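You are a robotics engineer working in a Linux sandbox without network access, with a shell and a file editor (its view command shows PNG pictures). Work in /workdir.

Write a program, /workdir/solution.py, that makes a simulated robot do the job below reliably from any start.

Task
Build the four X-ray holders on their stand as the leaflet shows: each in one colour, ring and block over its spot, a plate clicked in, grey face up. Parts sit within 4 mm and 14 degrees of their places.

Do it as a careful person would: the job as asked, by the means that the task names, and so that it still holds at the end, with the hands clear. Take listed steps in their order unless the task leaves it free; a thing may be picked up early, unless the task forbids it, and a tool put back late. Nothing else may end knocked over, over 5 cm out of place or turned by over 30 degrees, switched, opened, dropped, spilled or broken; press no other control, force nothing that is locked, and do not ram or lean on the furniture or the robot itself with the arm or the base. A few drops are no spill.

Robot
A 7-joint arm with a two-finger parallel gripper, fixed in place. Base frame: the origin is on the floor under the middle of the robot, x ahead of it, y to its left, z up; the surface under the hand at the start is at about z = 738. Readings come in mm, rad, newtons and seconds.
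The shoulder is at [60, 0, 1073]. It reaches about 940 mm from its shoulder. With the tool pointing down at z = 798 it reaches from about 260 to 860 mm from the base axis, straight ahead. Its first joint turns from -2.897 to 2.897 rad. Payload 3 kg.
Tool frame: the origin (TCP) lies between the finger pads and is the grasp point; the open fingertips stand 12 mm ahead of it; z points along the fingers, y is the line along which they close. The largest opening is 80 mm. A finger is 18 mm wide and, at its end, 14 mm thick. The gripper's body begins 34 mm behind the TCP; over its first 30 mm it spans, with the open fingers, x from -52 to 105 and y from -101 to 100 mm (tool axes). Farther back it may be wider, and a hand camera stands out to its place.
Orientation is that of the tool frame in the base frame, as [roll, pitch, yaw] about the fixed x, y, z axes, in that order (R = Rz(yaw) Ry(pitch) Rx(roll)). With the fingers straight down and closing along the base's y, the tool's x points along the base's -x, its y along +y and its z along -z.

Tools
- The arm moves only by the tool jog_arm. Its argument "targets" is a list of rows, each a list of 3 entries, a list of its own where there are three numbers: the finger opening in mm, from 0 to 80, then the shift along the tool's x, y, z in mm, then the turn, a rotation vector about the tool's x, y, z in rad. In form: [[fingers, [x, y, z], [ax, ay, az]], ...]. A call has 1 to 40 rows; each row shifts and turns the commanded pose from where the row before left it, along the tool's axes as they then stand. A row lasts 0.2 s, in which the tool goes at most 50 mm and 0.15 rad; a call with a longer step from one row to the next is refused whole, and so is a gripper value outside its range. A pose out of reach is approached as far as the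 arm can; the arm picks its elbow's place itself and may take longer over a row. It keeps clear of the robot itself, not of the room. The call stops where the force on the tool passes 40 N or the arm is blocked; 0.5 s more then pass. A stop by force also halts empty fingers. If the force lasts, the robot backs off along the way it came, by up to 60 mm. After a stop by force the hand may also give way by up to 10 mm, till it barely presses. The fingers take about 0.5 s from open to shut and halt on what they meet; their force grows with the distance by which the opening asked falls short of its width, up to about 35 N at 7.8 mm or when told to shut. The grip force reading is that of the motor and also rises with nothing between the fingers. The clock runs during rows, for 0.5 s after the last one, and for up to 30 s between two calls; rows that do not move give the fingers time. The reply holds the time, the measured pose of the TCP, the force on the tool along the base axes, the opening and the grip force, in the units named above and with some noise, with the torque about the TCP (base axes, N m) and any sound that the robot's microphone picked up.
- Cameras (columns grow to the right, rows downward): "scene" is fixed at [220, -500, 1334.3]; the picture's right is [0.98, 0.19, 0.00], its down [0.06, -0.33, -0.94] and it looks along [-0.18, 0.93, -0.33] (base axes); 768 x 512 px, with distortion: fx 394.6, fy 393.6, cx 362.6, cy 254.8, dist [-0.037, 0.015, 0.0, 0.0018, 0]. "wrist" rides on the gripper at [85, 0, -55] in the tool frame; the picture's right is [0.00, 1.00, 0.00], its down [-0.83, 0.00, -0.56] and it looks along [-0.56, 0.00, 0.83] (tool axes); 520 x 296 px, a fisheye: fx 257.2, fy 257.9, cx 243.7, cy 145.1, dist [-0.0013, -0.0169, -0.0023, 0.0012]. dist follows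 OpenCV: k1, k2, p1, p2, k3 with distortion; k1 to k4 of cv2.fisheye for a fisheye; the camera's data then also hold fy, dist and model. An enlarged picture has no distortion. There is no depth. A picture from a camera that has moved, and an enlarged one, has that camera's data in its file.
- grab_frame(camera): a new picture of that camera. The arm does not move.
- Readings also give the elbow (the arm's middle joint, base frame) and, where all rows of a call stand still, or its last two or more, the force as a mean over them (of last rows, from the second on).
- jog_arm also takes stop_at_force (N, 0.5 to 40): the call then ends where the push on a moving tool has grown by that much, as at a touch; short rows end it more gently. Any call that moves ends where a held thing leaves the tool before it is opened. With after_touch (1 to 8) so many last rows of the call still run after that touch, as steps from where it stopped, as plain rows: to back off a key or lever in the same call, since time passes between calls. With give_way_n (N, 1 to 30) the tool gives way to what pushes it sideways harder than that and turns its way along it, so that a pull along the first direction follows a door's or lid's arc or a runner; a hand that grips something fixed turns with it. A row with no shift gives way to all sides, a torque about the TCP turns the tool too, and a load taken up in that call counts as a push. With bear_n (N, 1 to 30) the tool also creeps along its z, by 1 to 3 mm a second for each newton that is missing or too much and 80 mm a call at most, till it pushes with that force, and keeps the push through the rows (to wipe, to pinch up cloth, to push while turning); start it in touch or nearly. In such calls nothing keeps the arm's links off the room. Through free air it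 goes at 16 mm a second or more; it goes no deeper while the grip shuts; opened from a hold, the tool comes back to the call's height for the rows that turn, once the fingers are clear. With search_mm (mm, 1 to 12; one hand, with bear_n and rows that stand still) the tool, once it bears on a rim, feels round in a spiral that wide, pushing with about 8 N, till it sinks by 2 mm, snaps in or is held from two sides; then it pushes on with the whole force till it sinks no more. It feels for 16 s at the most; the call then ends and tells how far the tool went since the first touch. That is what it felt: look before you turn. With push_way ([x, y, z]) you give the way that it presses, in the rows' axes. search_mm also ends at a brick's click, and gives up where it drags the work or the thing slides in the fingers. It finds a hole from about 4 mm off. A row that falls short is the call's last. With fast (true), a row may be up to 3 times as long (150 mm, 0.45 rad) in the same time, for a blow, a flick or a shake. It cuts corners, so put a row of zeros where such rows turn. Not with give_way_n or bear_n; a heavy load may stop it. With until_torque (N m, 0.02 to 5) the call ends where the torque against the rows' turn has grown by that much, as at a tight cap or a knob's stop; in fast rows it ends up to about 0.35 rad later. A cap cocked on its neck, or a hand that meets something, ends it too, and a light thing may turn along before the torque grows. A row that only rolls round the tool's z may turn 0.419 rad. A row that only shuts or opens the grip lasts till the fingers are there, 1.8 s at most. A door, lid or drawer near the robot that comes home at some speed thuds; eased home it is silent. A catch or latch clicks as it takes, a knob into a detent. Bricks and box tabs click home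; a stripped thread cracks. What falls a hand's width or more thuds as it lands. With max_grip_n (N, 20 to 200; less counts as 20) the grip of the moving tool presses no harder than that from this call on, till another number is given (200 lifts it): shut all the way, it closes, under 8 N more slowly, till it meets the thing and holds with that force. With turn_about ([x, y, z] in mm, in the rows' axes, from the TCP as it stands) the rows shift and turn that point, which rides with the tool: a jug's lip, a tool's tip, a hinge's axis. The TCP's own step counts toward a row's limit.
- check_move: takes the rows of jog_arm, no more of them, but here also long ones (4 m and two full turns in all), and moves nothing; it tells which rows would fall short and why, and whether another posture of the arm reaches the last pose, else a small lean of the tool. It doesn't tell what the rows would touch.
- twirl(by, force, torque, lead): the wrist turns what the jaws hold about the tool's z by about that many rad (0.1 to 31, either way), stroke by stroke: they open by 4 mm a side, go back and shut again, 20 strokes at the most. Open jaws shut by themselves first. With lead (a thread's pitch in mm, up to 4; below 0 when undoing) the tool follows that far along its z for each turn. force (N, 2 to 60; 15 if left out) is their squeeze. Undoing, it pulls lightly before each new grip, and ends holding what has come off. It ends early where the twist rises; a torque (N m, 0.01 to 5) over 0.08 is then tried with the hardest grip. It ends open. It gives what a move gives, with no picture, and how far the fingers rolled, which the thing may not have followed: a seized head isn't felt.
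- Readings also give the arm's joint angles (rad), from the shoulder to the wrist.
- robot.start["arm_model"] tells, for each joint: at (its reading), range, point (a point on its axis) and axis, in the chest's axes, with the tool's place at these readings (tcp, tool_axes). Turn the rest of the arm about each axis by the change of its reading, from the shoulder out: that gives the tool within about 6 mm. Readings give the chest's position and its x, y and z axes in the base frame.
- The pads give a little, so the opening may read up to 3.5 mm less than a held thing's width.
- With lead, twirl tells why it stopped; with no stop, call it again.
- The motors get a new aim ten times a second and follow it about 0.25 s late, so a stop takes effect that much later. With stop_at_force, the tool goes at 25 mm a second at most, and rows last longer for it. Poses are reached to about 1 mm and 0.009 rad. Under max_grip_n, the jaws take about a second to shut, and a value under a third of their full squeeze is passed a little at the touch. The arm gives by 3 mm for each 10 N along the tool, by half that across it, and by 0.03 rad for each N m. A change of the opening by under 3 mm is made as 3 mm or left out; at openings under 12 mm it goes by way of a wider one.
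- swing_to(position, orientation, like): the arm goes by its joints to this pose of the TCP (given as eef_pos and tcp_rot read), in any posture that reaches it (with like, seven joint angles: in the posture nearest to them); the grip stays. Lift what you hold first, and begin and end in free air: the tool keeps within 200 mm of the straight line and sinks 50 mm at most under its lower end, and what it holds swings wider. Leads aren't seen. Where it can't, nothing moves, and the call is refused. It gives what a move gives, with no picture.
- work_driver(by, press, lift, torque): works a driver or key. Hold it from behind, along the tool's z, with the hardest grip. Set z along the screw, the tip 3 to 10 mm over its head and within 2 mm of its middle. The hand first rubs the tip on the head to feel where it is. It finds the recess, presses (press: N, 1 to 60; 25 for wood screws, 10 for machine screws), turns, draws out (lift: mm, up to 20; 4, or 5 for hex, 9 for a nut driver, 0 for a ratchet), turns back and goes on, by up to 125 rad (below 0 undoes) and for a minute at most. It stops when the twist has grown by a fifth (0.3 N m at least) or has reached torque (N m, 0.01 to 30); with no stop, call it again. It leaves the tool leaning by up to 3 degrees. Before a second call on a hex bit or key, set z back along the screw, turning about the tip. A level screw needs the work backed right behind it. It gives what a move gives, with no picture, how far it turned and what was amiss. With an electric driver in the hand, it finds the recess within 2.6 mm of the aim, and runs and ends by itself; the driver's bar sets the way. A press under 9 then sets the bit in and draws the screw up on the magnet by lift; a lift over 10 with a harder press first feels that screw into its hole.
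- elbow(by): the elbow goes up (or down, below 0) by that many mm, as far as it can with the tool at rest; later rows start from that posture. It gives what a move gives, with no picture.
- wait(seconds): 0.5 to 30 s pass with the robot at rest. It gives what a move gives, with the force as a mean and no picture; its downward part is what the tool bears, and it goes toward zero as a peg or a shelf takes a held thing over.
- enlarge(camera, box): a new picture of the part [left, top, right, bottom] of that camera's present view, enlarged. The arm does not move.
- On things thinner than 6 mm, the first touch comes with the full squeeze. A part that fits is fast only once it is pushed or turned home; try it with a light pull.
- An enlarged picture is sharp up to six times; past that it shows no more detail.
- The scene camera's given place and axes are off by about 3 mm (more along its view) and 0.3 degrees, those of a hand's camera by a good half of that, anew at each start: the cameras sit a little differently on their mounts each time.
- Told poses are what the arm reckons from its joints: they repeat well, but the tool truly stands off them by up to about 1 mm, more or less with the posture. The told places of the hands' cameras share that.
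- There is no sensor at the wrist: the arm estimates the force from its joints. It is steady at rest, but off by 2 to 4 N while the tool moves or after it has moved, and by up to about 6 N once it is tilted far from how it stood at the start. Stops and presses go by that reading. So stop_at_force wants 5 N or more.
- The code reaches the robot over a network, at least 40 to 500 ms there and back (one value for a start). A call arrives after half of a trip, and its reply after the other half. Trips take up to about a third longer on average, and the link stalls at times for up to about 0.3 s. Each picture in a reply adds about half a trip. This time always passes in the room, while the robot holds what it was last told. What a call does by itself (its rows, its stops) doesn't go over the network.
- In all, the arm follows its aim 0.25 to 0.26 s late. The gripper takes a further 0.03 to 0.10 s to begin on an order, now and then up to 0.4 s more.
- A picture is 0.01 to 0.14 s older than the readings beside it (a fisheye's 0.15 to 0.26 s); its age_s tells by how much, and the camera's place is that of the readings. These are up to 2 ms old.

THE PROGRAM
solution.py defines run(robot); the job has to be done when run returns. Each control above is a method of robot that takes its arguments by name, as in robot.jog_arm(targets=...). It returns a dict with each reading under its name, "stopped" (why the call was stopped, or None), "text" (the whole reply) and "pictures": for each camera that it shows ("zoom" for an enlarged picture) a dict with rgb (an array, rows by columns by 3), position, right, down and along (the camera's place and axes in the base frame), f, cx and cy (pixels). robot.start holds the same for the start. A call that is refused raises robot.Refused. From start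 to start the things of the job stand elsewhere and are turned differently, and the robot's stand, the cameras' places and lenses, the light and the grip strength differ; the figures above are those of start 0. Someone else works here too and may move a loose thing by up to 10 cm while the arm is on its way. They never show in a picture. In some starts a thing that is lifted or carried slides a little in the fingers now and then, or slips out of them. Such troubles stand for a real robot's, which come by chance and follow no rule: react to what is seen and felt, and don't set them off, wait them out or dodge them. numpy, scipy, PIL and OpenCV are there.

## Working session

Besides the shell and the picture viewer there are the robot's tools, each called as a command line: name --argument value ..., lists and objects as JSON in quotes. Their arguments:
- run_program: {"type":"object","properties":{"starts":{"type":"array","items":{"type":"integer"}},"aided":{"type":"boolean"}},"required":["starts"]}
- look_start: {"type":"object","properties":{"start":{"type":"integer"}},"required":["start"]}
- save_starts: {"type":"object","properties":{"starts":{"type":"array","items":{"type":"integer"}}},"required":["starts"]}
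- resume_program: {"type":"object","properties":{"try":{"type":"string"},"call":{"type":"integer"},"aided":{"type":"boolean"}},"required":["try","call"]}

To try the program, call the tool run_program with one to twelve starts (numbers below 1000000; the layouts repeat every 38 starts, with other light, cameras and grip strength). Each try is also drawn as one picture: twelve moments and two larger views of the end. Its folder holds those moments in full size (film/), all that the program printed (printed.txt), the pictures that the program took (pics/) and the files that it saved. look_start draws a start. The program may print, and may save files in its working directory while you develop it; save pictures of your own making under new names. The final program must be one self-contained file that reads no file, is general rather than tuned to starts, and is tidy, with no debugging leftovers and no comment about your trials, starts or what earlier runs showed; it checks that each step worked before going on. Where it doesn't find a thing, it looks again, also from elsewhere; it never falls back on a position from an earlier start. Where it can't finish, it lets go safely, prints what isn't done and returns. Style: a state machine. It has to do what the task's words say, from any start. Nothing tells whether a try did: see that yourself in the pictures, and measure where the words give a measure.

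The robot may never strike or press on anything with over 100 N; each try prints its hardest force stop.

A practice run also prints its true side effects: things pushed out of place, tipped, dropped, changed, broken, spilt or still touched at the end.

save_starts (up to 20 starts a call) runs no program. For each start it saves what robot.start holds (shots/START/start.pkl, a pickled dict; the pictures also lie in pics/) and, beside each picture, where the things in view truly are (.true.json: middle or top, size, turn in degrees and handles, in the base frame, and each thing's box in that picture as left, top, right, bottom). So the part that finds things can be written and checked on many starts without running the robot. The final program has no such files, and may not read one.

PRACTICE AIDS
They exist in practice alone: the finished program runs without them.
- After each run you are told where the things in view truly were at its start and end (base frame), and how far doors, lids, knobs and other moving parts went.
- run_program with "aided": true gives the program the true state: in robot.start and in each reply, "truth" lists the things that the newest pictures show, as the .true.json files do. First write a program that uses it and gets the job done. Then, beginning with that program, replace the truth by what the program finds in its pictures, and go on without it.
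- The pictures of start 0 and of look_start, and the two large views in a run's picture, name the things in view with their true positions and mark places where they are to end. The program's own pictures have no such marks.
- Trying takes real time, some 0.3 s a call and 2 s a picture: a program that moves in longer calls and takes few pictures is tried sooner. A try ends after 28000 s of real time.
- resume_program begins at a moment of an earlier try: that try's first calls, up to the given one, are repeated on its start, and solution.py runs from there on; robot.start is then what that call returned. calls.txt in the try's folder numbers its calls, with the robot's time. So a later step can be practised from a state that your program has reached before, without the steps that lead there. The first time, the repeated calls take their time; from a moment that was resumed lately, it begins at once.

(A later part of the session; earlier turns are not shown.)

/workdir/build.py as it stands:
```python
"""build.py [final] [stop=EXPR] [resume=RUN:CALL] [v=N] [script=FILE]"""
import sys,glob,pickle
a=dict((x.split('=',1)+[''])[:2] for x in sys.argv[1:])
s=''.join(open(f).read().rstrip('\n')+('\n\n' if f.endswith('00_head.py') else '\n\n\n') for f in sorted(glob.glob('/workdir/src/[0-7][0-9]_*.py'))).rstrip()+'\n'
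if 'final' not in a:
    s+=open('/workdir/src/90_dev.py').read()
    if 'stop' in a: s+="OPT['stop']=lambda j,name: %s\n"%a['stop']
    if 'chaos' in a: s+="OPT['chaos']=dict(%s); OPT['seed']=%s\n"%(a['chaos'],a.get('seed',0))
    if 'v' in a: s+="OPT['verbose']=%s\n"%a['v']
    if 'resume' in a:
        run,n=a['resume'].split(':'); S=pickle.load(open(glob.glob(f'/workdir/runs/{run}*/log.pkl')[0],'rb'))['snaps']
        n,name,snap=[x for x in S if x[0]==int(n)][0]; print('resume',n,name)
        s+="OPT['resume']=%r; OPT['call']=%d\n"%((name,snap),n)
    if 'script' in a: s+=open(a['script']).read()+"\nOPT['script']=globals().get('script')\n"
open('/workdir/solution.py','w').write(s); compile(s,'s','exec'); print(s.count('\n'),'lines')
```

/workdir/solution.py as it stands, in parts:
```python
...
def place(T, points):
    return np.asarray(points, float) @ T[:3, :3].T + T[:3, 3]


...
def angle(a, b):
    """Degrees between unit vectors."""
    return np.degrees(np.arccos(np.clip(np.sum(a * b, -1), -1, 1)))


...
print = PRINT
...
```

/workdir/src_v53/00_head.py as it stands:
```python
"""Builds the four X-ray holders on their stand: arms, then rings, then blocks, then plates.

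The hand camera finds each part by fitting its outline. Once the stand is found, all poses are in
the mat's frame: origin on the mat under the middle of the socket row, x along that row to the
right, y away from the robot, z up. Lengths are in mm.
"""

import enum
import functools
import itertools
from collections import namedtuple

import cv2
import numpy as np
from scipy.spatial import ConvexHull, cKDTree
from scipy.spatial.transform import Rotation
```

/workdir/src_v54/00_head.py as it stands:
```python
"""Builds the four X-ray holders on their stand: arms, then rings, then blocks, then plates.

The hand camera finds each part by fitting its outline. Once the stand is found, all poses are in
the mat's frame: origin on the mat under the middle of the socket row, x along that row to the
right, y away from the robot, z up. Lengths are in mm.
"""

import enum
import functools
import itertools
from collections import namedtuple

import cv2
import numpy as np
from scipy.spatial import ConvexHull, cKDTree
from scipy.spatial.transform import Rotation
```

```bash
cd /workdir && export OMP_NUM_THREADS=1 OPENBLAS_NUM_THREADS=1; cat endcheck.py; ./py endcheck.py 055_start158 055_start159 055_start160 055_start161 055_start162 055_start173 2>&1 | tail -40; cp -r src src_v55; python3 build.py final; awk 'length>120' solution.py; grep -n -i "debug\|trial\|start [0-9]\|truth\|open(\|pickle\|TODO" solution.py; python3 -m pyflakes solution.py 2>&1 | head; time python3 -c "import solution"
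```

```text
from show import *
for run in sys.argv[1:]:
    P=parts_of(load(run)['snaps'][-1][2]); out={}
    for i,p in enumerate(P):
        if p.kind is STATION or p.pose is None: continue
        N=P[i//5*5].pose@p.kind.seat; pt={ARM:(0,0,125),RING:(0,-36,3),BLOCK:(0,-36,32),PLATE:(0,0,0)}[p.kind]
        out.setdefault(p.kind.name,[]).append('%.1f/%.0f'%min((apart(N,p.pose@s,pt) for s in p.kind.symmetries),key=lambda a:a[1]))
    print(run,' | '.join(k+' '+' '.join(v) for k,v in out.items()))
055_start158 arm 0.7/0 0.6/0 0.4/0 0.3/0 | ring 2.4/3 2.4/3 2.5/3 2.6/3 | block 2.7/2 2.7/2 2.8/2 2.6/2 | plate 2.5/2 2.5/2 2.7/2 2.3/2
055_start159 arm 0.5/0 0.7/0 0.7/0 1.1/0 | ring 2.0/2 2.2/3 2.0/3 2.2/3 | block 2.4/2 2.6/2 2.6/2 2.7/2 | plate 2.3/2 2.5/2 2.6/2 2.7/2
055_start160 arm 0.4/0 0.9/0 0.4/0 0.7/0 | ring 2.4/3 2.2/3 2.3/3 2.4/3 | block 2.5/2 2.8/2 2.6/2 2.7/2 | plate 2.4/2 2.7/2 2.5/2 2.5/2
055_start161 arm 1.0/0 0.5/0 0.2/0 0.5/0 | ring 2.0/2 2.1/3 2.3/3 2.3/3 | block 2.7/2 2.4/2 2.4/2 2.5/2 | plate 2.6/2 2.3/2 2.4/2 2.4/2
055_start162 arm 0.4/0 0.3/0 0.6/0 0.5/0 | ring 2.1/3 2.3/3 1.9/3 1.9/3 | block 2.5/2 2.4/2 2.3/2 2.4/2 | plate 2.6/2 2.2/2 2.2/2 2.3/2
055_start173 arm 0.9/0 0.8/0 0.6/0 0.8/0 | ring 1.9/2 1.9/2 1.7/2 2.0/3 | block 2.5/2 2.8/2 2.4/2 2.7/2 | plate 2.6/2 2.8/3 2.5/2 2.5/2
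1890 lines
python3.13: No module named pyflakes
real	0m1.093s
user	0m1.034s
sys	0m0.052s
```

run_program --starts '[25,26,27,28,29]' --aided false

```text
start 25: the program ran to its end; ended at 977 s after 687 calls; force stops 0; side effects: none; picture: runs/056_start25/film.png
truly, at the start (base frame, mm): teal collared arm middle [381.0, 413.0, 811.0], turned -42.0 degrees; teal aiming ring middle [648.0, 324.0, 757.0], turned -42.0 degrees; teal holder block middle [662.0, 153.0, 750.0], turned 65.0 degrees; orange collared arm middle [330.0, 357.0, 811.0], turned -42.0 degrees; orange aiming ring middle [273.0, 665.0, 757.0], turned -42.0 degrees; orange holder block middle [268.0, 322.0, 750.0], turned -94.0 degrees; purple collared arm middle [333.0, 456.0, 811.0], turned -42.0 degrees; purple aiming ring middle [765.0, 231.0, 754.0], turned -136.0 degrees; purple holder block middle [162.0, 493.0, 754.0], turned 60.0 degrees; green collared arm middle [282.0, 401.0, 811.0], turned -42.0 degrees; green aiming ring middle [346.0, 615.0, 757.0], turned -145.0 degrees; green holder block middle [286.0, 493.0, 754.0], turned 143.0 degrees; sleeved plate middle [447.0, 352.0, 759.0], turned -42.0 degrees; sleeved plate middle [393.0, 293.0, 759.0], turned -42.0 degrees; sleeved plate middle [503.0, 302.0, 759.0], turned -42.0 degrees; sleeved plate middle [449.0, 242.0, 759.0], turned -42.0 degrees
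truly, at the end (base frame, mm): teal collared arm middle [420.0, 556.0, 825.0], turned -42.0 degrees; teal aiming ring middle [400.0, 533.0, 823.0], turned -42.0 degrees; teal holder block middle [401.0, 535.0, 883.0], turned -42.0 degrees; orange collared arm middle [478.0, 503.0, 825.0], turned -42.0 degrees; orange aiming ring middle [458.0, 480.0, 823.0], turned -42.0 degrees; orange holder block middle [459.0, 482.0, 883.0], turned -42.0 degrees; purple collared arm middle [536.0, 451.0, 825.0], turned -42.0 degrees; purple aiming ring middle [515.0, 428.0, 823.0], turned -42.0 degrees; purple holder block middle [517.0, 430.0, 883.0], turned -42.0 degrees; green collared arm middle [593.0, 398.0, 825.0], turned -42.0 degrees; green aiming ring middle [573.0, 376.0, 823.0], turned -42.0 degrees; green holder block middle [575.0, 377.0, 883.0], turned -42.0 degrees; sleeved plate middle [510.0, 423.0, 898.0], turned -42.0 degrees; sleeved plate middle [395.0, 528.0, 898.0], turned -42.0 degrees; sleeved plate middle [569.0, 370.0, 898.0], turned -42.0 degrees; sleeved plate middle [453.0, 475.0, 898.0], turned -42.0 degrees
All four holders are built.

start 26: the program ran to its end; ended at 974 s after 694 calls; force stops 0; side effects: none; picture: runs/056_start26/film.png
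truly, at the start (base frame, mm): teal collared arm middle [402.0, 381.0, 819.0], turned -40.0 degrees; teal aiming ring middle [673.0, 301.0, 766.0], turned -40.0 degrees; teal holder block middle [565.0, 100.0, 763.0], turned 119.0 degrees; orange collared arm middle [354.0, 324.0, 819.0], turned -40.0 degrees; orange aiming ring middle [274.0, 607.0, 766.0], turned 146.0 degrees; orange holder block middle [329.0, 254.0, 758.0], turned -50.0 degrees; purple collared arm middle [353.0, 424.0, 819.0], turned -40.0 degrees; purple aiming ring middle [742.0, 109.0, 756.0], turned 18.0 degrees; purple holder block middle [283.0, 451.0, 763.0], turned -95.0 degrees; green collared arm middle [304.0, 366.0, 819.0], turned -40.0 degrees; green aiming ring middle [356.0, 571.0, 766.0], turned -40.0 degrees; green holder block middle [200.0, 483.0, 763.0], turned 112.0 degrees; sleeved plate middle [471.0, 323.0, 767.0], turned -40.0 degrees; sleeved plate middle [419.0, 262.0, 767.0], turned -40.0 degrees; sleeved plate middle [528.0, 274.0, 767.0], turned -40.0 degrees; sleeved plate middle [476.0, 214.0, 767.0], turned -40.0 degrees
truly, at the end (base frame, mm): teal collared arm middle [437.0, 526.0, 833.0], turned -40.0 degrees; teal aiming ring middle [417.0, 502.0, 831.0], turned -40.0 degrees; teal holder block middle [419.0, 504.0, 891.0], turned -40.0 degrees; orange collared arm middle [496.0, 475.0, 833.0], turned -40.0 degrees; orange aiming ring middle [477.0, 452.0, 831.0], turned -40.0 degrees; orange holder block middle [478.0, 454.0, 891.0], turned -40.0 degrees; purple collared arm middle [556.0, 425.0, 833.0], turned -40.0 degrees; purple aiming ring middle [536.0, 402.0, 831.0], turned -40.0 degrees; purple holder block middle [538.0, 403.0, 891.0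], turned -41.0 degrees; green collared arm middle [616.0, 374.0, 833.0], turned -40.0 degrees; green aiming ring middle [596.0, 351.0, 831.0], turned -40.0 degrees; green holder block middle [598.0, 352.0, 891.0], turned -40.0 degrees; sleeved plate middle [531.0, 396.0, 907.0], turned -41.0 degrees; sleeved plate middle [413.0, 497.0, 907.0], turned -40.0 degrees; sleeved plate middle [592.0, 345.0, 907.0], turned -40.0 degrees; sleeved plate middle [472.0, 447.0, 907.0], turned -40.0 degrees
All four holders are built.

start 27: the program ran to its end; ended at 1166 s after 717 calls; force stops 0; side effects: none; picture: runs/056_start27/film.png
truly, at the start (base frame, mm): teal collared arm middle [424.0, 513.0, 811.0], turned -42.0 degrees; teal aiming ring middle [695.0, 432.0, 758.0], turned -130.0 degrees; teal holder block middle [731.0, 268.0, 749.0], turned -154.0 degrees; orange collared arm middle [374.0, 457.0, 811.0], turned -42.0 degrees; orange aiming ring middle [300.0, 744.0, 758.0], turned 108.0 degrees; orange holder block middle [600.0, 354.0, 755.0], turned -38.0 degrees; purple collared arm middle [376.0, 556.0, 811.0], turned -42.0 degrees; purple aiming ring middle [558.0, 235.0, 758.0], turned -52.0 degrees; purple holder block middle [273.0, 572.0, 755.0], turned 69.0 degrees; green collared arm middle [326.0, 501.0, 811.0], turned -42.0 degrees; green aiming ring middle [383.0, 704.0, 758.0], turned -42.0 degrees; green holder block middle [241.0, 661.0, 773.0], turned -42.0 degrees; sleeved plate middle [491.0, 453.0, 759.0], turned -42.0 degrees; sleeved plate middle [437.0, 393.0, 759.0], turned -42.0 degrees; sleeved plate middle [547.0, 403.0, 759.0], turned -42.0 degrees; sleeved plate middle [493.0, 343.0, 759.0],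 turned -42.0 degrees
truly, at the end (base frame, mm): teal aiming ring middle [442.0, 634.0, 824.0], turned -42.0 degrees; teal holder block middle [444.0, 635.0, 884.0], turned -42.0 degrees; orange collared arm middle [521.0, 604.0, 825.0], turned -42.0 degrees; orange aiming ring middle [500.0, 581.0, 824.0], turned -42.0 degrees; orange holder block middle [502.0, 583.0, 884.0], turned -42.0 degrees; purple collared arm middle [579.0, 552.0, 825.0], turned -42.0 degrees; purple aiming ring middle [558.0, 530.0, 824.0], turned -42.0 degrees; purple holder block middle [559.0, 532.0, 884.0], turned -42.0 degrees; green collared arm middle [637.0, 500.0, 825.0], turned -42.0 degrees; green aiming ring middle [616.0, 477.0, 824.0], turned -42.0 degrees; green holder block middle [617.0, 479.0, 884.0], turned -42.0 degrees; sleeved plate middle [553.0, 525.0, 899.0], turned -42.0 degrees; sleeved plate middle [438.0, 628.0, 899.0], turned -42.0 degrees; sleeved plate middle [611.0, 472.0, 899.0], turned -42.0 degrees; sleeved plate middle [496.0, 576.0, 899.0], turned -42.0 degrees; holder stand middle [532.0, 558.0, 774.0], turned -42.0 degrees
GRASP, the teal holder's ring: it has moved
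All four holders are built.

start 28: the program ran to its end; ended at 1119 s after 761 calls; force stops 0; side effects: none; picture: runs/056_start28/film.png
truly, at the start (base frame, mm): teal collared arm middle [432.0, 445.0, 808.0], turned -45.0 degrees; teal aiming ring middle [695.0, 343.0, 755.0], turned -45.0 degrees; teal holder block middle [681.0, 120.0, 748.0], turned 86.0 degrees; orange collared arm middle [379.0, 392.0, 808.0], turned -45.0 degrees; orange aiming ring middle [357.0, 732.0, 755.0], turned -131.0 degrees; orange holder block middle [624.0, 269.0, 762.0], turned -48.0 degrees; purple collared arm middle [386.0, 491.0, 808.0], turned -45.0 degrees; purple aiming ring middle [815.0, 251.0, 752.0], turned 24.0 degrees; purple holder block middle [304.0, 536.0, 752.0], turned 120.0 degrees; green collared arm middle [333.0, 438.0, 808.0], turned -45.0 degrees; green aiming ring middle [401.0, 638.0, 755.0], turned -45.0 degrees; green holder block middle [257.0, 603.0, 770.0], turned -45.0 degrees; sleeved plate middle [495.0, 381.0, 756.0], turned -45.0 degrees; sleeved plate middle [439.0, 325.0, 756.0], turned -45.0 degrees; sleeved plate middle [548.0, 328.0, 756.0], turned -45.0 degrees; sleeved plate middle [492.0, 272.0, 756.0], turned -45.0 degrees
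truly, at the end (base frame, mm): teal aiming ring middle [457.0, 564.0, 821.0], turned -45.0 degrees; teal holder block middle [459.0, 566.0, 881.0], turned -45.0 degrees; orange collared arm middle [533.0, 531.0, 822.0], turned -45.0 degrees; orange aiming ring middle [511.0, 510.0, 821.0], turned -45.0 degrees; orange holder block middle [513.0, 512.0, 881.0], turned -45.0 degrees; purple collared arm middle [589.0, 476.0, 822.0], turned -45.0 degrees; purple aiming ring middle [567.0, 454.0, 821.0], turned -45.0 degrees; purple holder block middle [569.0, 455.0, 881.0], turned -45.0 degrees; green collared arm middle [643.0, 421.0, 822.0], turned -45.0 degrees; green aiming ring middle [622.0, 399.0, 821.0], turned -45.0 degrees; green holder block middle [623.0, 401.0, 881.0], turned -45.0 degrees; sleeved plate middle [563.0, 449.0, 896.0], turned -45.0 degrees; sleeved plate middle [452.0, 559.0, 896.0], turned -45.0 degrees; sleeved plate middle [617.0, 394.0, 896.0], turned -45.0 degrees; sleeved plate middle [506.0, 505.0, 896.0], turned -45.0 degrees; holder stand middle [541.0, 484.0, 771.0], turned -45.0 degrees
All four holders are built.

start 29: the program ran to its end; ended at 1525 s after 911 calls; force stops 0; side effects: none; picture: runs/056_start29/film.png
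truly, at the start (base frame, mm): teal collared arm middle [457.0, 430.0, 820.0], turned -44.0 degrees; teal aiming ring middle [723.0, 334.0, 767.0], turned -44.0 degrees; teal holder block middle [680.0, 155.0, 764.0], turned -19.0 degrees; orange collared arm middle [405.0, 376.0, 820.0], turned -44.0 degrees; orange aiming ring middle [356.0, 686.0, 767.0], turned -44.0 degrees; orange holder block middle [428.0, 238.0, 769.0], turned 90.0 degrees; purple collared arm middle [410.0, 475.0, 820.0], turned -44.0 degrees; purple aiming ring middle [815.0, 277.0, 767.0], turned 91.0 degrees; purple holder block middle [343.0, 497.0, 764.0], turned 23.0 degrees; green collared arm middle [358.0, 421.0, 820.0], turned -44.0 degrees; green aiming ring middle [423.0, 622.0, 767.0], turned -44.0 degrees; green holder block middle [234.0, 542.0, 764.0], turned -28.0 degrees; sleeved plate middle [522.0, 368.0, 768.0], turned -44.0 degrees; sleeved plate middle [467.0, 310.0, 768.0], turned -44.0 degrees; sleeved plate middle [576.0, 316.0, 768.0], turned -44.0 degrees; sleeved plate middle [521.0, 258.0, 768.0], turned -44.0 degrees
truly, at the end (base frame, mm): teal collared arm middle [501.0, 572.0, 834.0], turned -44.0 degrees; teal aiming ring middle [480.0, 550.0, 833.0], turned -44.0 degrees; teal holder block middle [482.0, 552.0, 893.0], turned -44.0 degrees; orange collared arm middle [557.0, 518.0, 834.0], turned -44.0 degrees; orange aiming ring middle [536.0, 496.0, 833.0], turned -44.0 degrees; orange holder block middle [537.0, 498.0, 893.0], turned -44.0 degrees; purple collared arm middle [613.0, 464.0, 834.0], turned -44.0 degrees; purple aiming ring middle [592.0, 442.0, 833.0], turned -44.0 degrees; purple holder block middle [594.0, 444.0, 893.0],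 turned -44.0 degrees; green collared arm middle [670.0, 410.0, 834.0], turned -44.0 degrees; green aiming ring middle [649.0, 388.0, 833.0], turned -44.0 degrees; green holder block middle [650.0, 390.0, 893.0], turned -44.0 degrees; sleeved plate middle [587.0, 437.0, 908.0], turned -44.0 degrees; sleeved plate middle [475.0, 545.0, 908.0], turned -44.0 degrees; sleeved plate middle [531.0, 491.0, 908.0], turned -44.0 degrees; sleeved plate middle [644.0, 383.0, 908.0], turned -44.0 degrees
GRASP, the teal holder's arm: a move was cut short (stopped in row 4: the held thing left the tool; the commanded pose is now the measured one)
CARRY, the purple holder's ring: a move was cut short (stopped in row 4: the held thing left the tool; the commanded pose is now the measured one)
CARRY, the teal holder's block: a move was cut short (stopped in row 4: the held thing left the tool; the commanded pose is now the measured one)
CARRY, the orange holder's plate: a swing was cut short (the held thing left the tool; the commanded pose is now the measured one)
LAY_DOWN, the orange holder's plate: it does not lie in the fingers as it should
All four holders are built.
```

View /workdir/runs/056_start29/film.png

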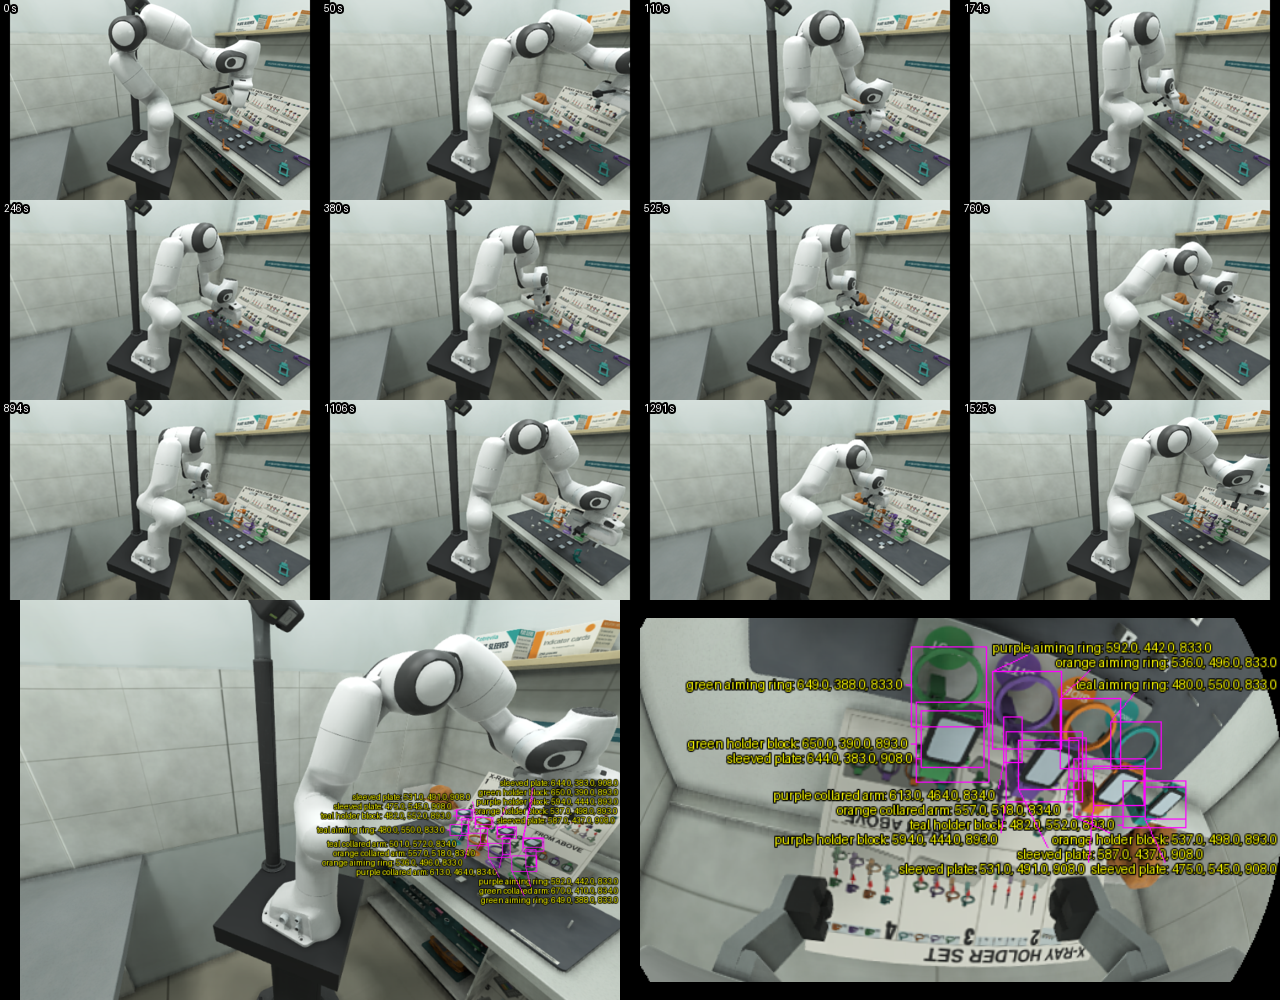

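```bash
cd /workdir && ls runs/056_start29 runs/056_start29/film; ls runs/056_start29/pics | tail -20
```

```text
runs/056_start29:
calls.txt
film
film.png
pics
printed.txt
solution.py

runs/056_start29/film:
00_0s.png
01_50s.png
02_110s.png
03_174s.png
04_246s.png
05_380s.png
06_525s.png
07_760s.png
08_894s.png
09_1106s.png
10_1291s.png
11_1525s.png
944_zoom.json
944_zoom.png
947_zoom.json
947_zoom.png
950_zoom.json
950_zoom.png
953_zoom.json
953_zoom.png
956_zoom.json
956_zoom.png
959_zoom.json
959_zoom.png
962_zoom.json
962_zoom.png
966_zoom.json
966_zoom.png
969_zoom.json
969_zoom.png
972_zoom.json
972_zoom.png
```

run_program --starts '[30,31,32,33,34]' --aided false

```text
start 30: the program ran to its end; ended at 1251 s after 727 calls; force stops 0; side effects: none; picture: runs/057_start30/film.png
truly, at the start (base frame, mm): teal collared arm middle [529.0, 190.0, 822.0], turned -57.0 degrees; teal aiming ring middle [756.0, 7.0, 768.0], turned 85.0 degrees; teal holder block middle [688.0, -115.0, 765.0], turned -142.0 degrees; orange collared arm middle [466.0, 149.0, 822.0], turned -57.0 degrees; orange aiming ring middle [491.0, 462.0, 768.0], turned -57.0 degrees; orange holder block middle [575.0, -100.0, 765.0], turned 73.0 degrees; purple collared arm middle [494.0, 244.0, 822.0], turned -57.0 degrees; purple aiming ring middle [849.0, -105.0, 758.0], turned -34.0 degrees; purple holder block middle [415.0, 280.0, 765.0], turned 163.0 degrees; green collared arm middle [431.0, 204.0, 822.0], turned -57.0 degrees; green aiming ring middle [541.0, 384.0, 768.0], turned -57.0 degrees; green holder block middle [393.0, 406.0, 765.0], turned 178.0 degrees; sleeved plate middle [577.0, 114.0, 770.0], turned -57.0 degrees; sleeved plate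 middle [510.0, 71.0, 770.0], turned -57.0 degrees; sleeved plate middle [618.0, 50.0, 770.0], turned -57.0 degrees; sleeved plate middle [550.0, 7.0, 770.0], turned -57.0 degrees
truly, at the end (base frame, mm): teal collared arm middle [605.0, 317.0, 836.0], turned -57.0 degrees; teal aiming ring middle [579.0, 300.0, 834.0], turned -57.0 degrees; teal holder block middle [582.0, 301.0, 894.0], turned -57.0 degrees; orange collared arm middle [647.0, 252.0, 836.0], turned -58.0 degrees; orange aiming ring middle [621.0, 236.0, 834.0], turned -58.0 degrees; orange holder block middle [623.0, 237.0, 894.0], turned -58.0 degrees; purple collared arm middle [689.0, 186.0, 836.0], turned -57.0 degrees; purple aiming ring middle [663.0, 169.0, 834.0], turned -57.0 degrees; purple holder block middle [665.0, 170.0, 894.0], turned -57.0 degrees; green collared arm middle [731.0, 119.0, 836.0], turned -57.0 degrees; green aiming ring middle [705.0, 103.0, 834.0], turned -57.0 degrees; green holder block middle [708.0, 104.0, 894.0], turned -57.0 degrees; sleeved plate middle [657.0, 165.0, 910.0], turned -58.0 degrees; sleeved plate middle [574.0, 296.0, 910.0], turned -57.0 degrees; sleeved plate middle [700.0, 98.0, 910.0], turned -57.0 degrees; sleeved plate middle [615.0, 232.0, 910.0], turned -58.0 degrees
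All four holders are built.

start 31: the program ran to its end; ended at 1349 s after 726 calls; force stops 0; side effects: none; picture: runs/057_start31/film.png
truly, at the start (base frame, mm): teal collared arm middle [402.0, 526.0, 806.0], turned -33.0 degrees; teal aiming ring middle [681.0, 483.0, 753.0], turned -33.0 degrees; teal holder block middle [734.0, 409.0, 750.0], turned -27.0 degrees; orange collared arm middle [362.0, 462.0, 806.0], turned -33.0 degrees; orange aiming ring middle [253.0, 757.0, 753.0], turned -33.0 degrees; orange holder block middle [605.0, 414.0, 750.0], turned 161.0 degrees; purple collared arm middle [347.0, 561.0, 806.0], turned -33.0 degrees; purple aiming ring middle [637.0, 254.0, 753.0], turned -98.0 degrees; purple holder block middle [261.0, 532.0, 750.0], turned 88.0 degrees; green collared arm middle [307.0, 497.0, 806.0], turned -33.0 degrees; green aiming ring middle [330.0, 707.0, 753.0], turned -33.0 degrees; green holder block middle [198.0, 657.0, 750.0], turned 145.0 degrees; sleeved plate middle [478.0, 477.0, 754.0], turned -33.0 degrees; sleeved plate middle [435.0, 410.0, 754.0], turned -33.0 degrees; sleeved plate middle [541.0, 437.0, 754.0], turned -33.0 degrees; sleeved plate middle [498.0, 369.0, 754.0], turned -33.0 degrees
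truly, at the end (base frame, mm): teal collared arm middle [417.0, 673.0, 820.0], turned -33.0 degrees; teal aiming ring middle [400.0, 648.0, 818.0], turned -33.0 degrees; teal holder block middle [401.0, 650.0, 878.0], turned -33.0 degrees; orange collared arm middle [483.0, 631.0, 820.0], turned -33.0 degrees; orange aiming ring middle [466.0, 605.0, 818.0], turned -33.0 degrees; orange holder block middle [468.0, 607.0, 878.0], turned -33.0 degrees; purple collared arm middle [548.0, 589.0, 820.0], turned -33.0 degrees; purple aiming ring middle [532.0, 564.0, 818.0], turned -33.0 degrees; purple holder block middle [533.0, 566.0, 878.0], turned -33.0 degrees; green collared arm middle [614.0, 548.0, 820.0], turned -33.0 degrees; green aiming ring middle [597.0, 522.0, 818.0], turned -33.0 degrees; green holder block middle [598.0, 524.0, 878.0], turned -33.0 degrees; sleeved plate middle [528.0, 558.0, 894.0], turned -32.0 degrees; sleeved plate middle [396.0, 642.0, 894.0], turned -33.0 degrees; sleeved plate middle [593.0, 516.0, 894.0], turned -33.0 degrees; sleeved plate middle [463.0, 599.0, 894.0], turned -33.0 degrees
All four holders are built.

start 32: the program ran to its end; ended at 1282 s after 726 calls; force stops 0; side effects: none; picture: runs/057_start32/film.png
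truly, at the start (base frame, mm): teal collared arm middle [503.0, 271.0, 811.0], turned -51.0 degrees; teal aiming ring middle [861.0, 103.0, 758.0], turned 156.0 degrees; teal holder block middle [669.0, -46.0, 755.0], turned 146.0 degrees; orange collared arm middle [445.0, 223.0, 811.0], turned -51.0 degrees; orange aiming ring middle [340.0, 306.0, 758.0], turned -149.0 degrees; orange holder block middle [618.0, 10.0, 755.0], turned 110.0 degrees; purple collared arm middle [462.0, 321.0, 811.0], turned -51.0 degrees; purple aiming ring middle [809.0, -16.0, 753.0], turned -25.0 degrees; purple holder block middle [362.0, 417.0, 755.0], turned -79.0 degrees; green collared arm middle [404.0, 273.0, 811.0], turned -51.0 degrees; green aiming ring middle [491.0, 465.0, 758.0], turned -51.0 degrees; green holder block middle [416.0, 535.0, 755.0], turned -165.0 degrees; sleeved plate middle [560.0, 201.0, 759.0], turned -51.0 degrees; sleeved plate middle [498.0, 150.0, 759.0], turned -51.0 degrees; sleeved plate middle [607.0, 143.0, 759.0], turned -51.0 degrees; sleeved plate middle [545.0, 92.0, 759.0], turned -51.0 degrees
truly, at the end (base frame, mm): teal collared arm middle [563.0, 407.0, 825.0], turned -51.0 degrees; teal aiming ring middle [539.0, 387.0, 823.0], turned -51.0 degrees; teal holder block middle [541.0, 389.0, 883.0], turned -51.0 degrees; orange collared arm middle [612.0, 346.0, 825.0], turned -51.0 degrees; orange aiming ring middle [588.0, 327.0, 823.0], turned -51.0 degrees; orange holder block middle [590.0, 329.0, 883.0], turned -51.0 degrees; purple collared arm middle [662.0, 286.0, 825.0], turned -51.0 degrees; purple aiming ring middle [638.0, 266.0, 823.0], turned -51.0 degrees; purple holder block middle [640.0, 268.0, 883.0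], turned -51.0 degrees; green collared arm middle [711.0, 225.0, 825.0], turned -51.0 degrees; green aiming ring middle [688.0, 206.0, 823.0], turned -51.0 degrees; green holder block middle [690.0, 207.0, 883.0], turned -51.0 degrees; sleeved plate middle [633.0, 262.0, 899.0], turned -51.0 degrees; sleeved plate middle [533.0, 383.0, 899.0], turned -51.0 degrees; sleeved plate middle [683.0, 200.0, 899.0], turned -51.0 degrees; sleeved plate middle [583.0, 323.0, 899.0], turned -51.0 degrees
All four holders are built.

start 33: the program ran to its end; ended at 1091 s after 774 calls; force stops 0; side effects: none; picture: runs/057_start33/film.png
truly, at the start (base frame, mm): teal collared arm middle [456.0, 468.0, 815.0], turned -35.0 degrees; teal aiming ring middle [733.0, 415.0, 761.0], turned -35.0 degrees; teal holder block middle [692.0, 229.0, 759.0], turned -132.0 degrees; orange collared arm middle [413.0, 406.0, 815.0], turned -35.0 degrees; orange aiming ring middle [316.0, 705.0, 761.0], turned -35.0 degrees; orange holder block middle [350.0, 329.0, 758.0], turned -124.0 degrees; purple collared arm middle [403.0, 505.0, 815.0], turned -35.0 degrees; purple aiming ring middle [824.0, 282.0, 758.0], turned -145.0 degrees; purple holder block middle [343.0, 570.0, 759.0], turned -56.0 degrees; green collared arm middle [360.0, 443.0, 815.0], turned -35.0 degrees; green aiming ring middle [392.0, 652.0, 761.0], turned -35.0 degrees; green holder block middle [254.0, 524.0, 759.0], turned -91.0 degrees; sleeved plate middle [530.0, 417.0, 763.0], turned -35.0 degrees; sleeved plate middle [484.0, 351.0, 763.0], turned -35.0 degrees; sleeved plate middle [592.0, 374.0, 763.0], turned -35.0 degrees; sleeved plate middle [546.0, 308.0, 763.0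], turned -35.0 degrees
truly, at the end (base frame, mm): teal collared arm middle [477.0, 615.0, 829.0], turned -35.0 degrees; teal aiming ring middle [459.0, 590.0, 827.0], turned -35.0 degrees; teal holder block middle [460.0, 592.0, 887.0], turned -35.0 degrees; orange collared arm middle [541.0, 571.0, 829.0], turned -35.0 degrees; orange aiming ring middle [523.0, 546.0, 827.0], turned -35.0 degrees; orange holder block middle [524.0, 548.0, 887.0], turned -35.0 degrees; purple collared arm middle [605.0, 526.0, 829.0], turned -35.0 degrees; purple aiming ring middle [587.0, 501.0, 827.0], turned -35.0 degrees; purple holder block middle [588.0, 503.0, 887.0], turned -35.0 degrees; green collared arm middle [669.0, 481.0, 829.0], turned -35.0 degrees; green aiming ring middle [651.0, 457.0, 827.0], turned -35.0 degrees; green holder block middle [653.0, 458.0, 887.0], turned -35.0 degrees; sleeved plate middle [583.0, 495.0, 903.0], turned -35.0 degrees; sleeved plate middle [455.0, 585.0, 903.0], turned -35.0 degrees; sleeved plate middle [647.0, 451.0, 903.0], turned -35.0 degrees; sleeved plate middle [519.0, 540.0, 903.0], turned -35.0 degrees
All four holders are built.

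start 34: the program ran to its end; ended at 1227 s after 681 calls; force stops 0; side effects: none; picture: runs/057_start34/film.png
truly, at the start (base frame, mm): teal collared arm middle [366.0, 438.0, 806.0], turned -44.0 degrees; teal aiming ring middle [482.0, 181.0, 752.0], turned 41.0 degrees; teal holder block middle [621.0, 148.0, 744.0], turned -147.0 degrees; orange collared arm middle [315.0, 384.0, 806.0], turned -44.0 degrees; orange aiming ring middle [243.0, 678.0, 752.0], turned 177.0 degrees; orange holder block middle [582.0, 309.0, 749.0], turned -33.0 degrees; purple collared arm middle [319.0, 483.0, 806.0], turned -44.0 degrees; purple aiming ring middle [683.0, 242.0, 752.0], turned -86.0 degrees; purple holder block middle [267.0, 530.0, 749.0], turned 59.0 degrees; green collared arm middle [268.0, 429.0, 806.0], turned -44.0 degrees; green aiming ring middle [331.0, 630.0, 752.0], turned -44.0 degrees; green holder block middle [127.0, 574.0, 749.0], turned -168.0 degrees; sleeved plate middle [431.0, 376.0, 754.0], turned -44.0 degrees; sleeved plate middle [376.0, 318.0, 754.0], turned -44.0 degrees; sleeved plate middle [486.0, 325.0, 754.0], turned -44.0 degrees; sleeved plate middle [430.0, 267.0, 754.0], turned -44.0 degrees
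truly, at the end (base frame, mm): teal collared arm middle [410.0, 580.0, 820.0], turned -44.0 degrees; teal aiming ring middle [389.0, 558.0, 818.0], turned -44.0 degrees; teal holder block middle [390.0, 560.0, 878.0], turned -44.0 degrees; orange collared arm middle [466.0, 527.0, 820.0], turned -44.0 degrees; orange aiming ring middle [444.0, 505.0, 818.0], turned -44.0 degrees; orange holder block middle [446.0, 507.0, 878.0], turned -44.0 degrees; purple collared arm middle [522.0, 473.0, 820.0], turned -44.0 degrees; purple aiming ring middle [501.0, 451.0, 818.0], turned -44.0 degrees; purple holder block middle [502.0, 453.0, 878.0], turned -44.0 degrees; green collared arm middle [579.0, 419.0, 820.0], turned -44.0 degrees; green aiming ring middle [558.0, 397.0, 818.0], turned -44.0 degrees; green holder block middle [560.0, 398.0, 878.0], turned -44.0 degrees; sleeved plate middle [496.0, 446.0, 893.0], turned -44.0 degrees; sleeved plate middle [384.0, 553.0, 893.0], turned -44.0 degrees; sleeved plate middle [553.0, 391.0, 893.0], turned -44.0 degrees; sleeved plate middle [439.0, 500.0, 893.0], turned -44.0 degrees
GRASP, the green holder's ring: it has moved
All four holders are built.
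```

run_program --starts '[35,36,37]' --aided false

```text
start 35: the program ran to its end; ended at 1079 s after 704 calls; force stops 0; side effects: none; picture: runs/058_start35/film.png
truly, at the start (base frame, mm): teal collared arm middle [481.0, 285.0, 821.0], turned -50.0 degrees; teal aiming ring middle [730.0, 162.0, 767.0], turned 133.0 degrees; teal holder block middle [707.0, -32.0, 759.0], turned 158.0 degrees; orange collared arm middle [423.0, 237.0, 821.0], turned -50.0 degrees; orange aiming ring middle [409.0, 551.0, 767.0], turned -50.0 degrees; orange holder block middle [574.0, 69.0, 765.0], turned -124.0 degrees; purple collared arm middle [440.0, 335.0, 821.0], turned -50.0 degrees; purple aiming ring middle [814.0, 44.0, 766.0], turned 104.0 degrees; purple holder block middle [257.0, 346.0, 765.0], turned 7.0 degrees; green collared arm middle [382.0, 287.0, 821.0], turned -50.0 degrees; green aiming ring middle [468.0, 480.0, 767.0], turned -50.0 degrees; green holder block middle [383.0, 430.0, 765.0], turned -87.0 degrees; sleeved plate middle [539.0, 216.0, 769.0], turned -50.0 degrees; sleeved plate middle [477.0, 165.0, 769.0], turned -50.0 degrees; sleeved plate middle [587.0, 159.0, 769.0], turned -50.0 degrees; sleeved plate middle [525.0, 107.0, 769.0], turned -50.0 degrees
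truly, at the end (base frame, mm): teal collared arm middle [540.0, 422.0, 835.0], turned -50.0 degrees; teal aiming ring middle [517.0, 402.0, 833.0], turned -50.0 degrees; teal holder block middle [518.0, 404.0, 893.0], turned -50.0 degrees; orange collared arm middle [590.0, 361.0, 835.0], turned -50.0 degrees; orange aiming ring middle [567.0, 342.0, 833.0], turned -50.0 degrees; orange holder block middle [569.0, 343.0, 893.0], turned -50.0 degrees; purple collared arm middle [640.0, 302.0, 835.0], turned -50.0 degrees; purple aiming ring middle [617.0, 282.0, 833.0], turned -50.0 degrees; purple holder block middle [618.0, 284.0, 893.0], turned -50.0 degrees; green collared arm middle [690.0, 241.0, 835.0], turned -50.0 degrees; green aiming ring middle [666.0, 222.0, 833.0], turned -50.0 degrees; green holder block middle [669.0, 223.0, 893.0], turned -50.0 degrees; sleeved plate middle [611.0, 278.0, 909.0], turned -50.0 degrees; sleeved plate middle [511.0, 398.0, 909.0], turned -50.0 degrees; sleeved plate middle [661.0, 217.0, 909.0], turned -50.0 degrees; sleeved plate middle [562.0, 337.0, 909.0], turned -50.0 degrees
All four holders are built.

start 36: the program ran to its end; ended at 1385 s after 858 calls; force stops 0; side effects: none; picture: runs/058_start36/film.png
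truly, at the start (base frame, mm): teal collared arm middle [368.0, 599.0, 803.0], turned -34.0 degrees; teal aiming ring middle [646.0, 551.0, 749.0], turned -34.0 degrees; teal holder block middle [710.0, 381.0, 741.0], turned -61.0 degrees; orange collared arm middle [326.0, 537.0, 803.0], turned -34.0 degrees; orange aiming ring middle [179.0, 596.0, 749.0], turned 105.0 degrees; orange holder block middle [517.0, 376.0, 746.0], turned 103.0 degrees; purple collared arm middle [314.0, 635.0, 803.0], turned -34.0 degrees; purple aiming ring middle [790.0, 513.0, 746.0], turned 51.0 degrees; purple holder block middle [192.0, 716.0, 758.0], turned -167.0 degrees; green collared arm middle [272.0, 573.0, 803.0], turned -34.0 degrees; green aiming ring middle [300.0, 782.0, 749.0], turned -34.0 degrees; green holder block middle [234.0, 851.0, 746.0], turned -161.0 degrees; sleeved plate middle [443.0, 549.0, 751.0], turned -34.0 degrees; sleeved plate middle [399.0, 483.0, 751.0], turned -34.0 degrees; sleeved plate middle [505.0, 508.0, 751.0], turned -34.0 degrees; sleeved plate middle [461.0, 441.0, 751.0], turned -34.0 degrees
truly, at the end (base frame, mm): teal collared arm middle [386.0, 747.0, 817.0], turned -33.0 degrees; teal aiming ring middle [369.0, 722.0, 815.0], turned -33.0 degrees; teal holder block middle [371.0, 724.0, 875.0], turned -33.0 degrees; orange collared arm middle [451.0, 704.0, 817.0], turned -34.0 degrees; orange aiming ring middle [434.0, 679.0, 815.0], turned -34.0 degrees; orange holder block middle [435.0, 681.0, 875.0], turned -34.0 degrees; purple collared arm middle [516.0, 661.0, 817.0], turned -34.0 degrees; purple aiming ring middle [498.0, 635.0, 815.0], turned -34.0 degrees; purple holder block middle [500.0, 637.0, 875.0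], turned -34.0 degrees; green collared arm middle [581.0, 617.0, 817.0], turned -34.0 degrees; green aiming ring middle [564.0, 592.0, 815.0], turned -34.0 degrees; green holder block middle [565.0, 594.0, 875.0], turned -34.0 degrees; sleeved plate middle [494.0, 630.0, 890.0], turned -34.0 degrees; sleeved plate middle [366.0, 716.0, 890.0], turned -33.0 degrees; sleeved plate middle [560.0, 586.0, 890.0], turned -34.0 degrees; sleeved plate middle [429.0, 673.0, 890.0], turned -34.0 degrees
All four holders are built.

start 37: the program ran to its end; ended at 1024 s after 725 calls; force stops 0; side effects: none; picture: runs/058_start37/film.png
truly, at the start (base frame, mm): teal collared arm middle [544.0, 243.0, 806.0], turned -56.0 degrees; teal aiming ring middle [803.0, 92.0, 752.0], turned 54.0 degrees; teal holder block middle [747.0, -48.0, 761.0], turned 153.0 degrees; orange collared arm middle [483.0, 200.0, 806.0], turned -56.0 degrees; orange aiming ring middle [498.0, 513.0, 752.0], turned -56.0 degrees; orange holder block middle [940.0, 64.0, 739.0], turned 122.0 degrees; purple collared arm middle [508.0, 296.0, 806.0], turned -56.0 degrees; purple aiming ring middle [844.0, -6.0, 752.0], turned -136.0 degrees; purple holder block middle [457.0, 349.0, 761.0], turned 145.0 degrees; green collared arm middle [446.0, 254.0, 806.0], turned -56.0 degrees; green aiming ring middle [550.0, 437.0, 752.0], turned -56.0 degrees; green holder block middle [401.0, 429.0, 767.0], turned -56.0 degrees; sleeved plate middle [595.0, 168.0, 754.0], turned -56.0 degrees; sleeved plate middle [529.0, 123.0, 754.0], turned -56.0 degrees; sleeved plate middle [638.0, 106.0, 754.0], turned -56.0 degrees; sleeved plate middle [572.0, 61.0, 754.0], turned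 -56.0 degrees
truly, at the end (base frame, mm): teal collared arm middle [616.0, 373.0, 820.0], turned -56.0 degrees; teal aiming ring middle [591.0, 355.0, 818.0], turned -56.0 degrees; teal holder block middle [593.0, 356.0, 878.0], turned -56.0 degrees; orange collared arm middle [660.0, 308.0, 820.0], turned -56.0 degrees; orange aiming ring middle [635.0, 291.0, 818.0], turned -56.0 degrees; orange holder block middle [637.0, 291.0, 878.0], turned -56.0 degrees; purple collared arm middle [704.0, 244.0, 820.0], turned -56.0 degrees; purple aiming ring middle [679.0, 227.0, 818.0], turned -56.0 degrees; purple holder block middle [681.0, 228.0, 878.0], turned -56.0 degrees; green collared arm middle [748.0, 179.0, 820.0], turned -56.0 degrees; green aiming ring middle [723.0, 162.0, 818.0], turned -56.0 degrees; green holder block middle [725.0, 163.0, 878.0], turned -56.0 degrees; sleeved plate middle [673.0, 223.0, 893.0], turned -56.0 degrees; sleeved plate middle [585.0, 351.0, 893.0], turned -56.0 degrees; sleeved plate middle [718.0, 157.0, 893.0], turned -56.0 degrees; sleeved plate middle [630.0, 286.0, 893.0], turned -56.0 degrees
GRASP, the orange holder's ring: it has moved
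All four holders are built.
```

```bash
cd /workdir && cat runs/057_start34/printed.txt; head -5 runs/057_start34/calls.txt; grep -c -i "snap\|click" runs/05[678]_*/calls.txt
```

```text
GRASP, the green holder's ring: it has moved
All four holders are built.
1 0.2 s grab_frame
2 3.6 s swing_to
3 5.1 s wait
4 5.5 s grab_frame
5 7.6 s swing_to
runs/056_start25/calls.txt:0
runs/056_start26/calls.txt:0
runs/056_start27/calls.txt:0
runs/056_start28/calls.txt:0
runs/056_start29/calls.txt:0
runs/057_start30/calls.txt:0
runs/057_start31/calls.txt:0
runs/057_start32/calls.txt:0
runs/057_start33/calls.txt:0
runs/057_start34/calls.txt:0
runs/058_start35/calls.txt:0
runs/058_start36/calls.txt:0
runs/058_start37/calls.txt:0
```

```bash
cd /workdir && cat > tmp/truecheck.py <<'EOF'
import numpy as np, solution as S
# start: 4 arms (teal, orange, purple, green), 4 plates as x y; arm z.   end: arm, ring, block per colour (nan = not listed), plates; z of arm, ring, block, plate
D={
25:("381 413 330 357 333 456 282 401 447 352 393 293 503 302 449 242",811,"420 556 400 533 401 535 478 503 458 480 459 482 536 451 515 428 517 430 593 398 573 376 575 377 510 423 395 528 569 370 453 475",(825,823,883,898)),
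26:("402 381 354 324 353 424 304 366 471 323 419 262 528 274 476 214",819,"437 526 417 502 419 504 496 475 477 452 478 454 556 425 536 402 538 403 616 374 596 351 598 352 531 396 413 497 592 345 472 447",(833,831,891,907)),
27:("424 513 374 457 376 556 326 501 491 453 437 393 547 403 493 343",811,"nan nan 442 634 444 635 521 604 500 581 502 583 579 552 558 530 559 532 637 500 616 477 617 479 553 525 438 628 611 472 496 576",(825,824,884,899)),
28:("432 445 379 392 386 491 333 438 495 381 439 325 548 328 492 272",808,"nan nan 457 564 459 566 533 531 511 510 513 512 589 476 567 454 569 455 643 421 622 399 623 401 563 449 452 559 617 394 506 505",(822,821,881,896)),
29:("457 430 405 376 410 475 358 421 522 368 467 310 576 316 521 258",820,"501 572 480 550 482 552 557 518 536 496 537 498 613 464 592 442 594 444 670 410 649 388 650 390 587 437 475 545 531 491 644 383",(834,833,893,908)),
30:("529 190 466 149 494 244 431 204 577 114 510 71 618 50 550 7",822,"605 317 579 300 582 301 647 252 621 236 623 237 689 186 663 169 665 170 731 119 705 103 708 104 657 165 574 296 700 98 615 232",(836,834,894,910)),
31:("402 526 362 462 347 561 307 497 478 477 435 410 541 437 498 369",806,"417 673 400 648 401 650 483 631 466 605 468 607 548 589 532 564 533 566 614 548 597 522 598 524 528 558 396 642 593 516 463 599",(820,818,878,894)),
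32:("503 271 445 223 462 321 404 273 560 201 498 150 607 143 545 92",811,"563 407 539 387 541 389 612 346 588 327 590 329 662 286 638 266 640 268 711 225 688 206 690 207 633 262 533 383 683 200 583 323",(825,823,883,899)),
33:("456 468 413 406 403 505 360 443 530 417 484 351 592 374 546 308",815,"477 615 459 590 460 592 541 571 523 546 524 548 605 526 587 501 588 503 669 481 651 457 653 458 583 495 455 585 647 451 519 540",(829,827,887,903)),
34:("366 438 315 384 319 483 268 429 431 376 376 318 486 325 430 267",806,"410 580 389 558 390 560 466 527 444 505 446 507 522 473 501 451 502 453 579 419 558 397 560 398 496 446 384 553 553 391 439 500",(820,818,878,893)),
35:("481 285 423 237 440 335 382 287 539 216 477 165 587 159 525 107",821,"540 422 517 402 518 404 590 361 567 342 569 343 640 302 617 282 618 284 690 241 666 222 669 223 611 278 511 398 661 217 562 337",(835,833,893,909)),
36:("368 599 326 537 314 635 272 573 443 549 399 483 505 508 461 441",803,"386 747 369 722 371 724 451 704 434 679 435 681 516 661 498 635 500 637 581 617 564 592 565 594 494 630 366 716 560 586 429 673",(817,815,875,890)),
37:("544 243 483 200 508 296 446 254 595 168 529 123 638 106 572 61",806,"616 373 591 355 593 356 660 308 635 291 637 291 704 244 679 227 681 228 748 179 723 162 725 163 673 223 585 351 718 157 630 286",(820,818,878,893)),
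}
M=np.array([(-50,-133),(-50,-208),(-115,-133),(-115,-208),(40,-133),(40,-213),(115,-133),(115,-213)])@[1,1j]
for s,(a,z0,e,zs) in D.items():
    a=np.array(a.split(),float).reshape(-1,2)@[1,1j]; e=np.array(e.split(),float).reshape(-1,2)@[1,1j]
    r=np.sum((a-a.mean())*np.conj(M-M.mean())); r/=abs(r); e=(e-a.mean())/r+M.mean(); out=[]
    for k,kind in enumerate(S.STEPS):
        p=e[k:12:3] if k<3 else np.sort_complex(e[12:]); m=S.place(kind.seat,kind.solid.middle)
        d=np.hypot(abs(p-(np.array(S.SOCKETS_X)+1j*m[1])), zs[k]-(z0-62.5)-m[2]); out.append('%s %.1f'%(kind.name,np.nanmax(d)))
    print(s,'mat turned %.1f'%np.degrees(np.angle(r)),' worst mm:',', '.join(out))
EOF
./py tmp/truecheck.py
cat > tmp/ends.py <<'EOF'
import glob,cv2,numpy as np,re
ims=[]
for d in sorted(glob.glob('runs/05[678]_start*')):
    fs=sorted(glob.glob(d+'/pics/*_zoom.png'),key=lambda f:int(re.findall(r'(\d+)_zoom',f)[0]))[-8::2]
    row=np.hstack([cv2.resize(cv2.imread(f),(230,230),interpolation=cv2.INTER_AREA) for f in fs]); cv2.putText(row,d[-2:],(4,22),0,.8,(0,0,255),2); ims.append(row)
ims.append(0*ims[0])
cv2.imwrite('tmp/ends.png',np.hstack([np.vstack(ims[:7]),np.vstack(ims[7:])]))
EOF
./py tmp/ends.py; cmp solution.py runs/058_start37/solution.py && echo same
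```

```text
25 mat turned -42.3  worst mm: arm 0.9, ring 1.8, block 2.1, plate 3.0
26 mat turned -40.4  worst mm: arm 1.0, ring 1.9, block 2.0, plate 2.6
27 mat turned -42.0  worst mm: arm 0.5, ring 1.3, block 2.1, plate 2.7
28 mat turned -45.1  worst mm: arm 1.1, ring 1.4, block 1.7, plate 2.6
29 mat turned -43.7  worst mm: arm 0.8, ring 1.0, block 1.3, plate 2.3
30 mat turned -57.5  worst mm: arm 1.1, ring 1.9, block 2.2, plate 3.0
31 mat turned -32.5  worst mm: arm 1.0, ring 1.9, block 2.3, plate 2.7
32 mat turned -50.8  worst mm: arm 1.0, ring 2.0, block 2.2, plate 3.0
33 mat turned -34.7  worst mm: arm 1.1, ring 1.7, block 2.1, plate 2.6
34 mat turned -43.6  worst mm: arm 1.0, ring 1.8, block 2.1, plate 3.2
35 mat turned -50.2  worst mm: arm 1.0, ring 1.8, block 2.0, plate 2.6
36 mat turned -33.7  worst mm: arm 0.5, ring 1.7, block 1.6, plate 2.8
37 mat turned -55.6  worst mm: arm 0.9, ring 1.7, block 2.6, plate 3.2
same
```

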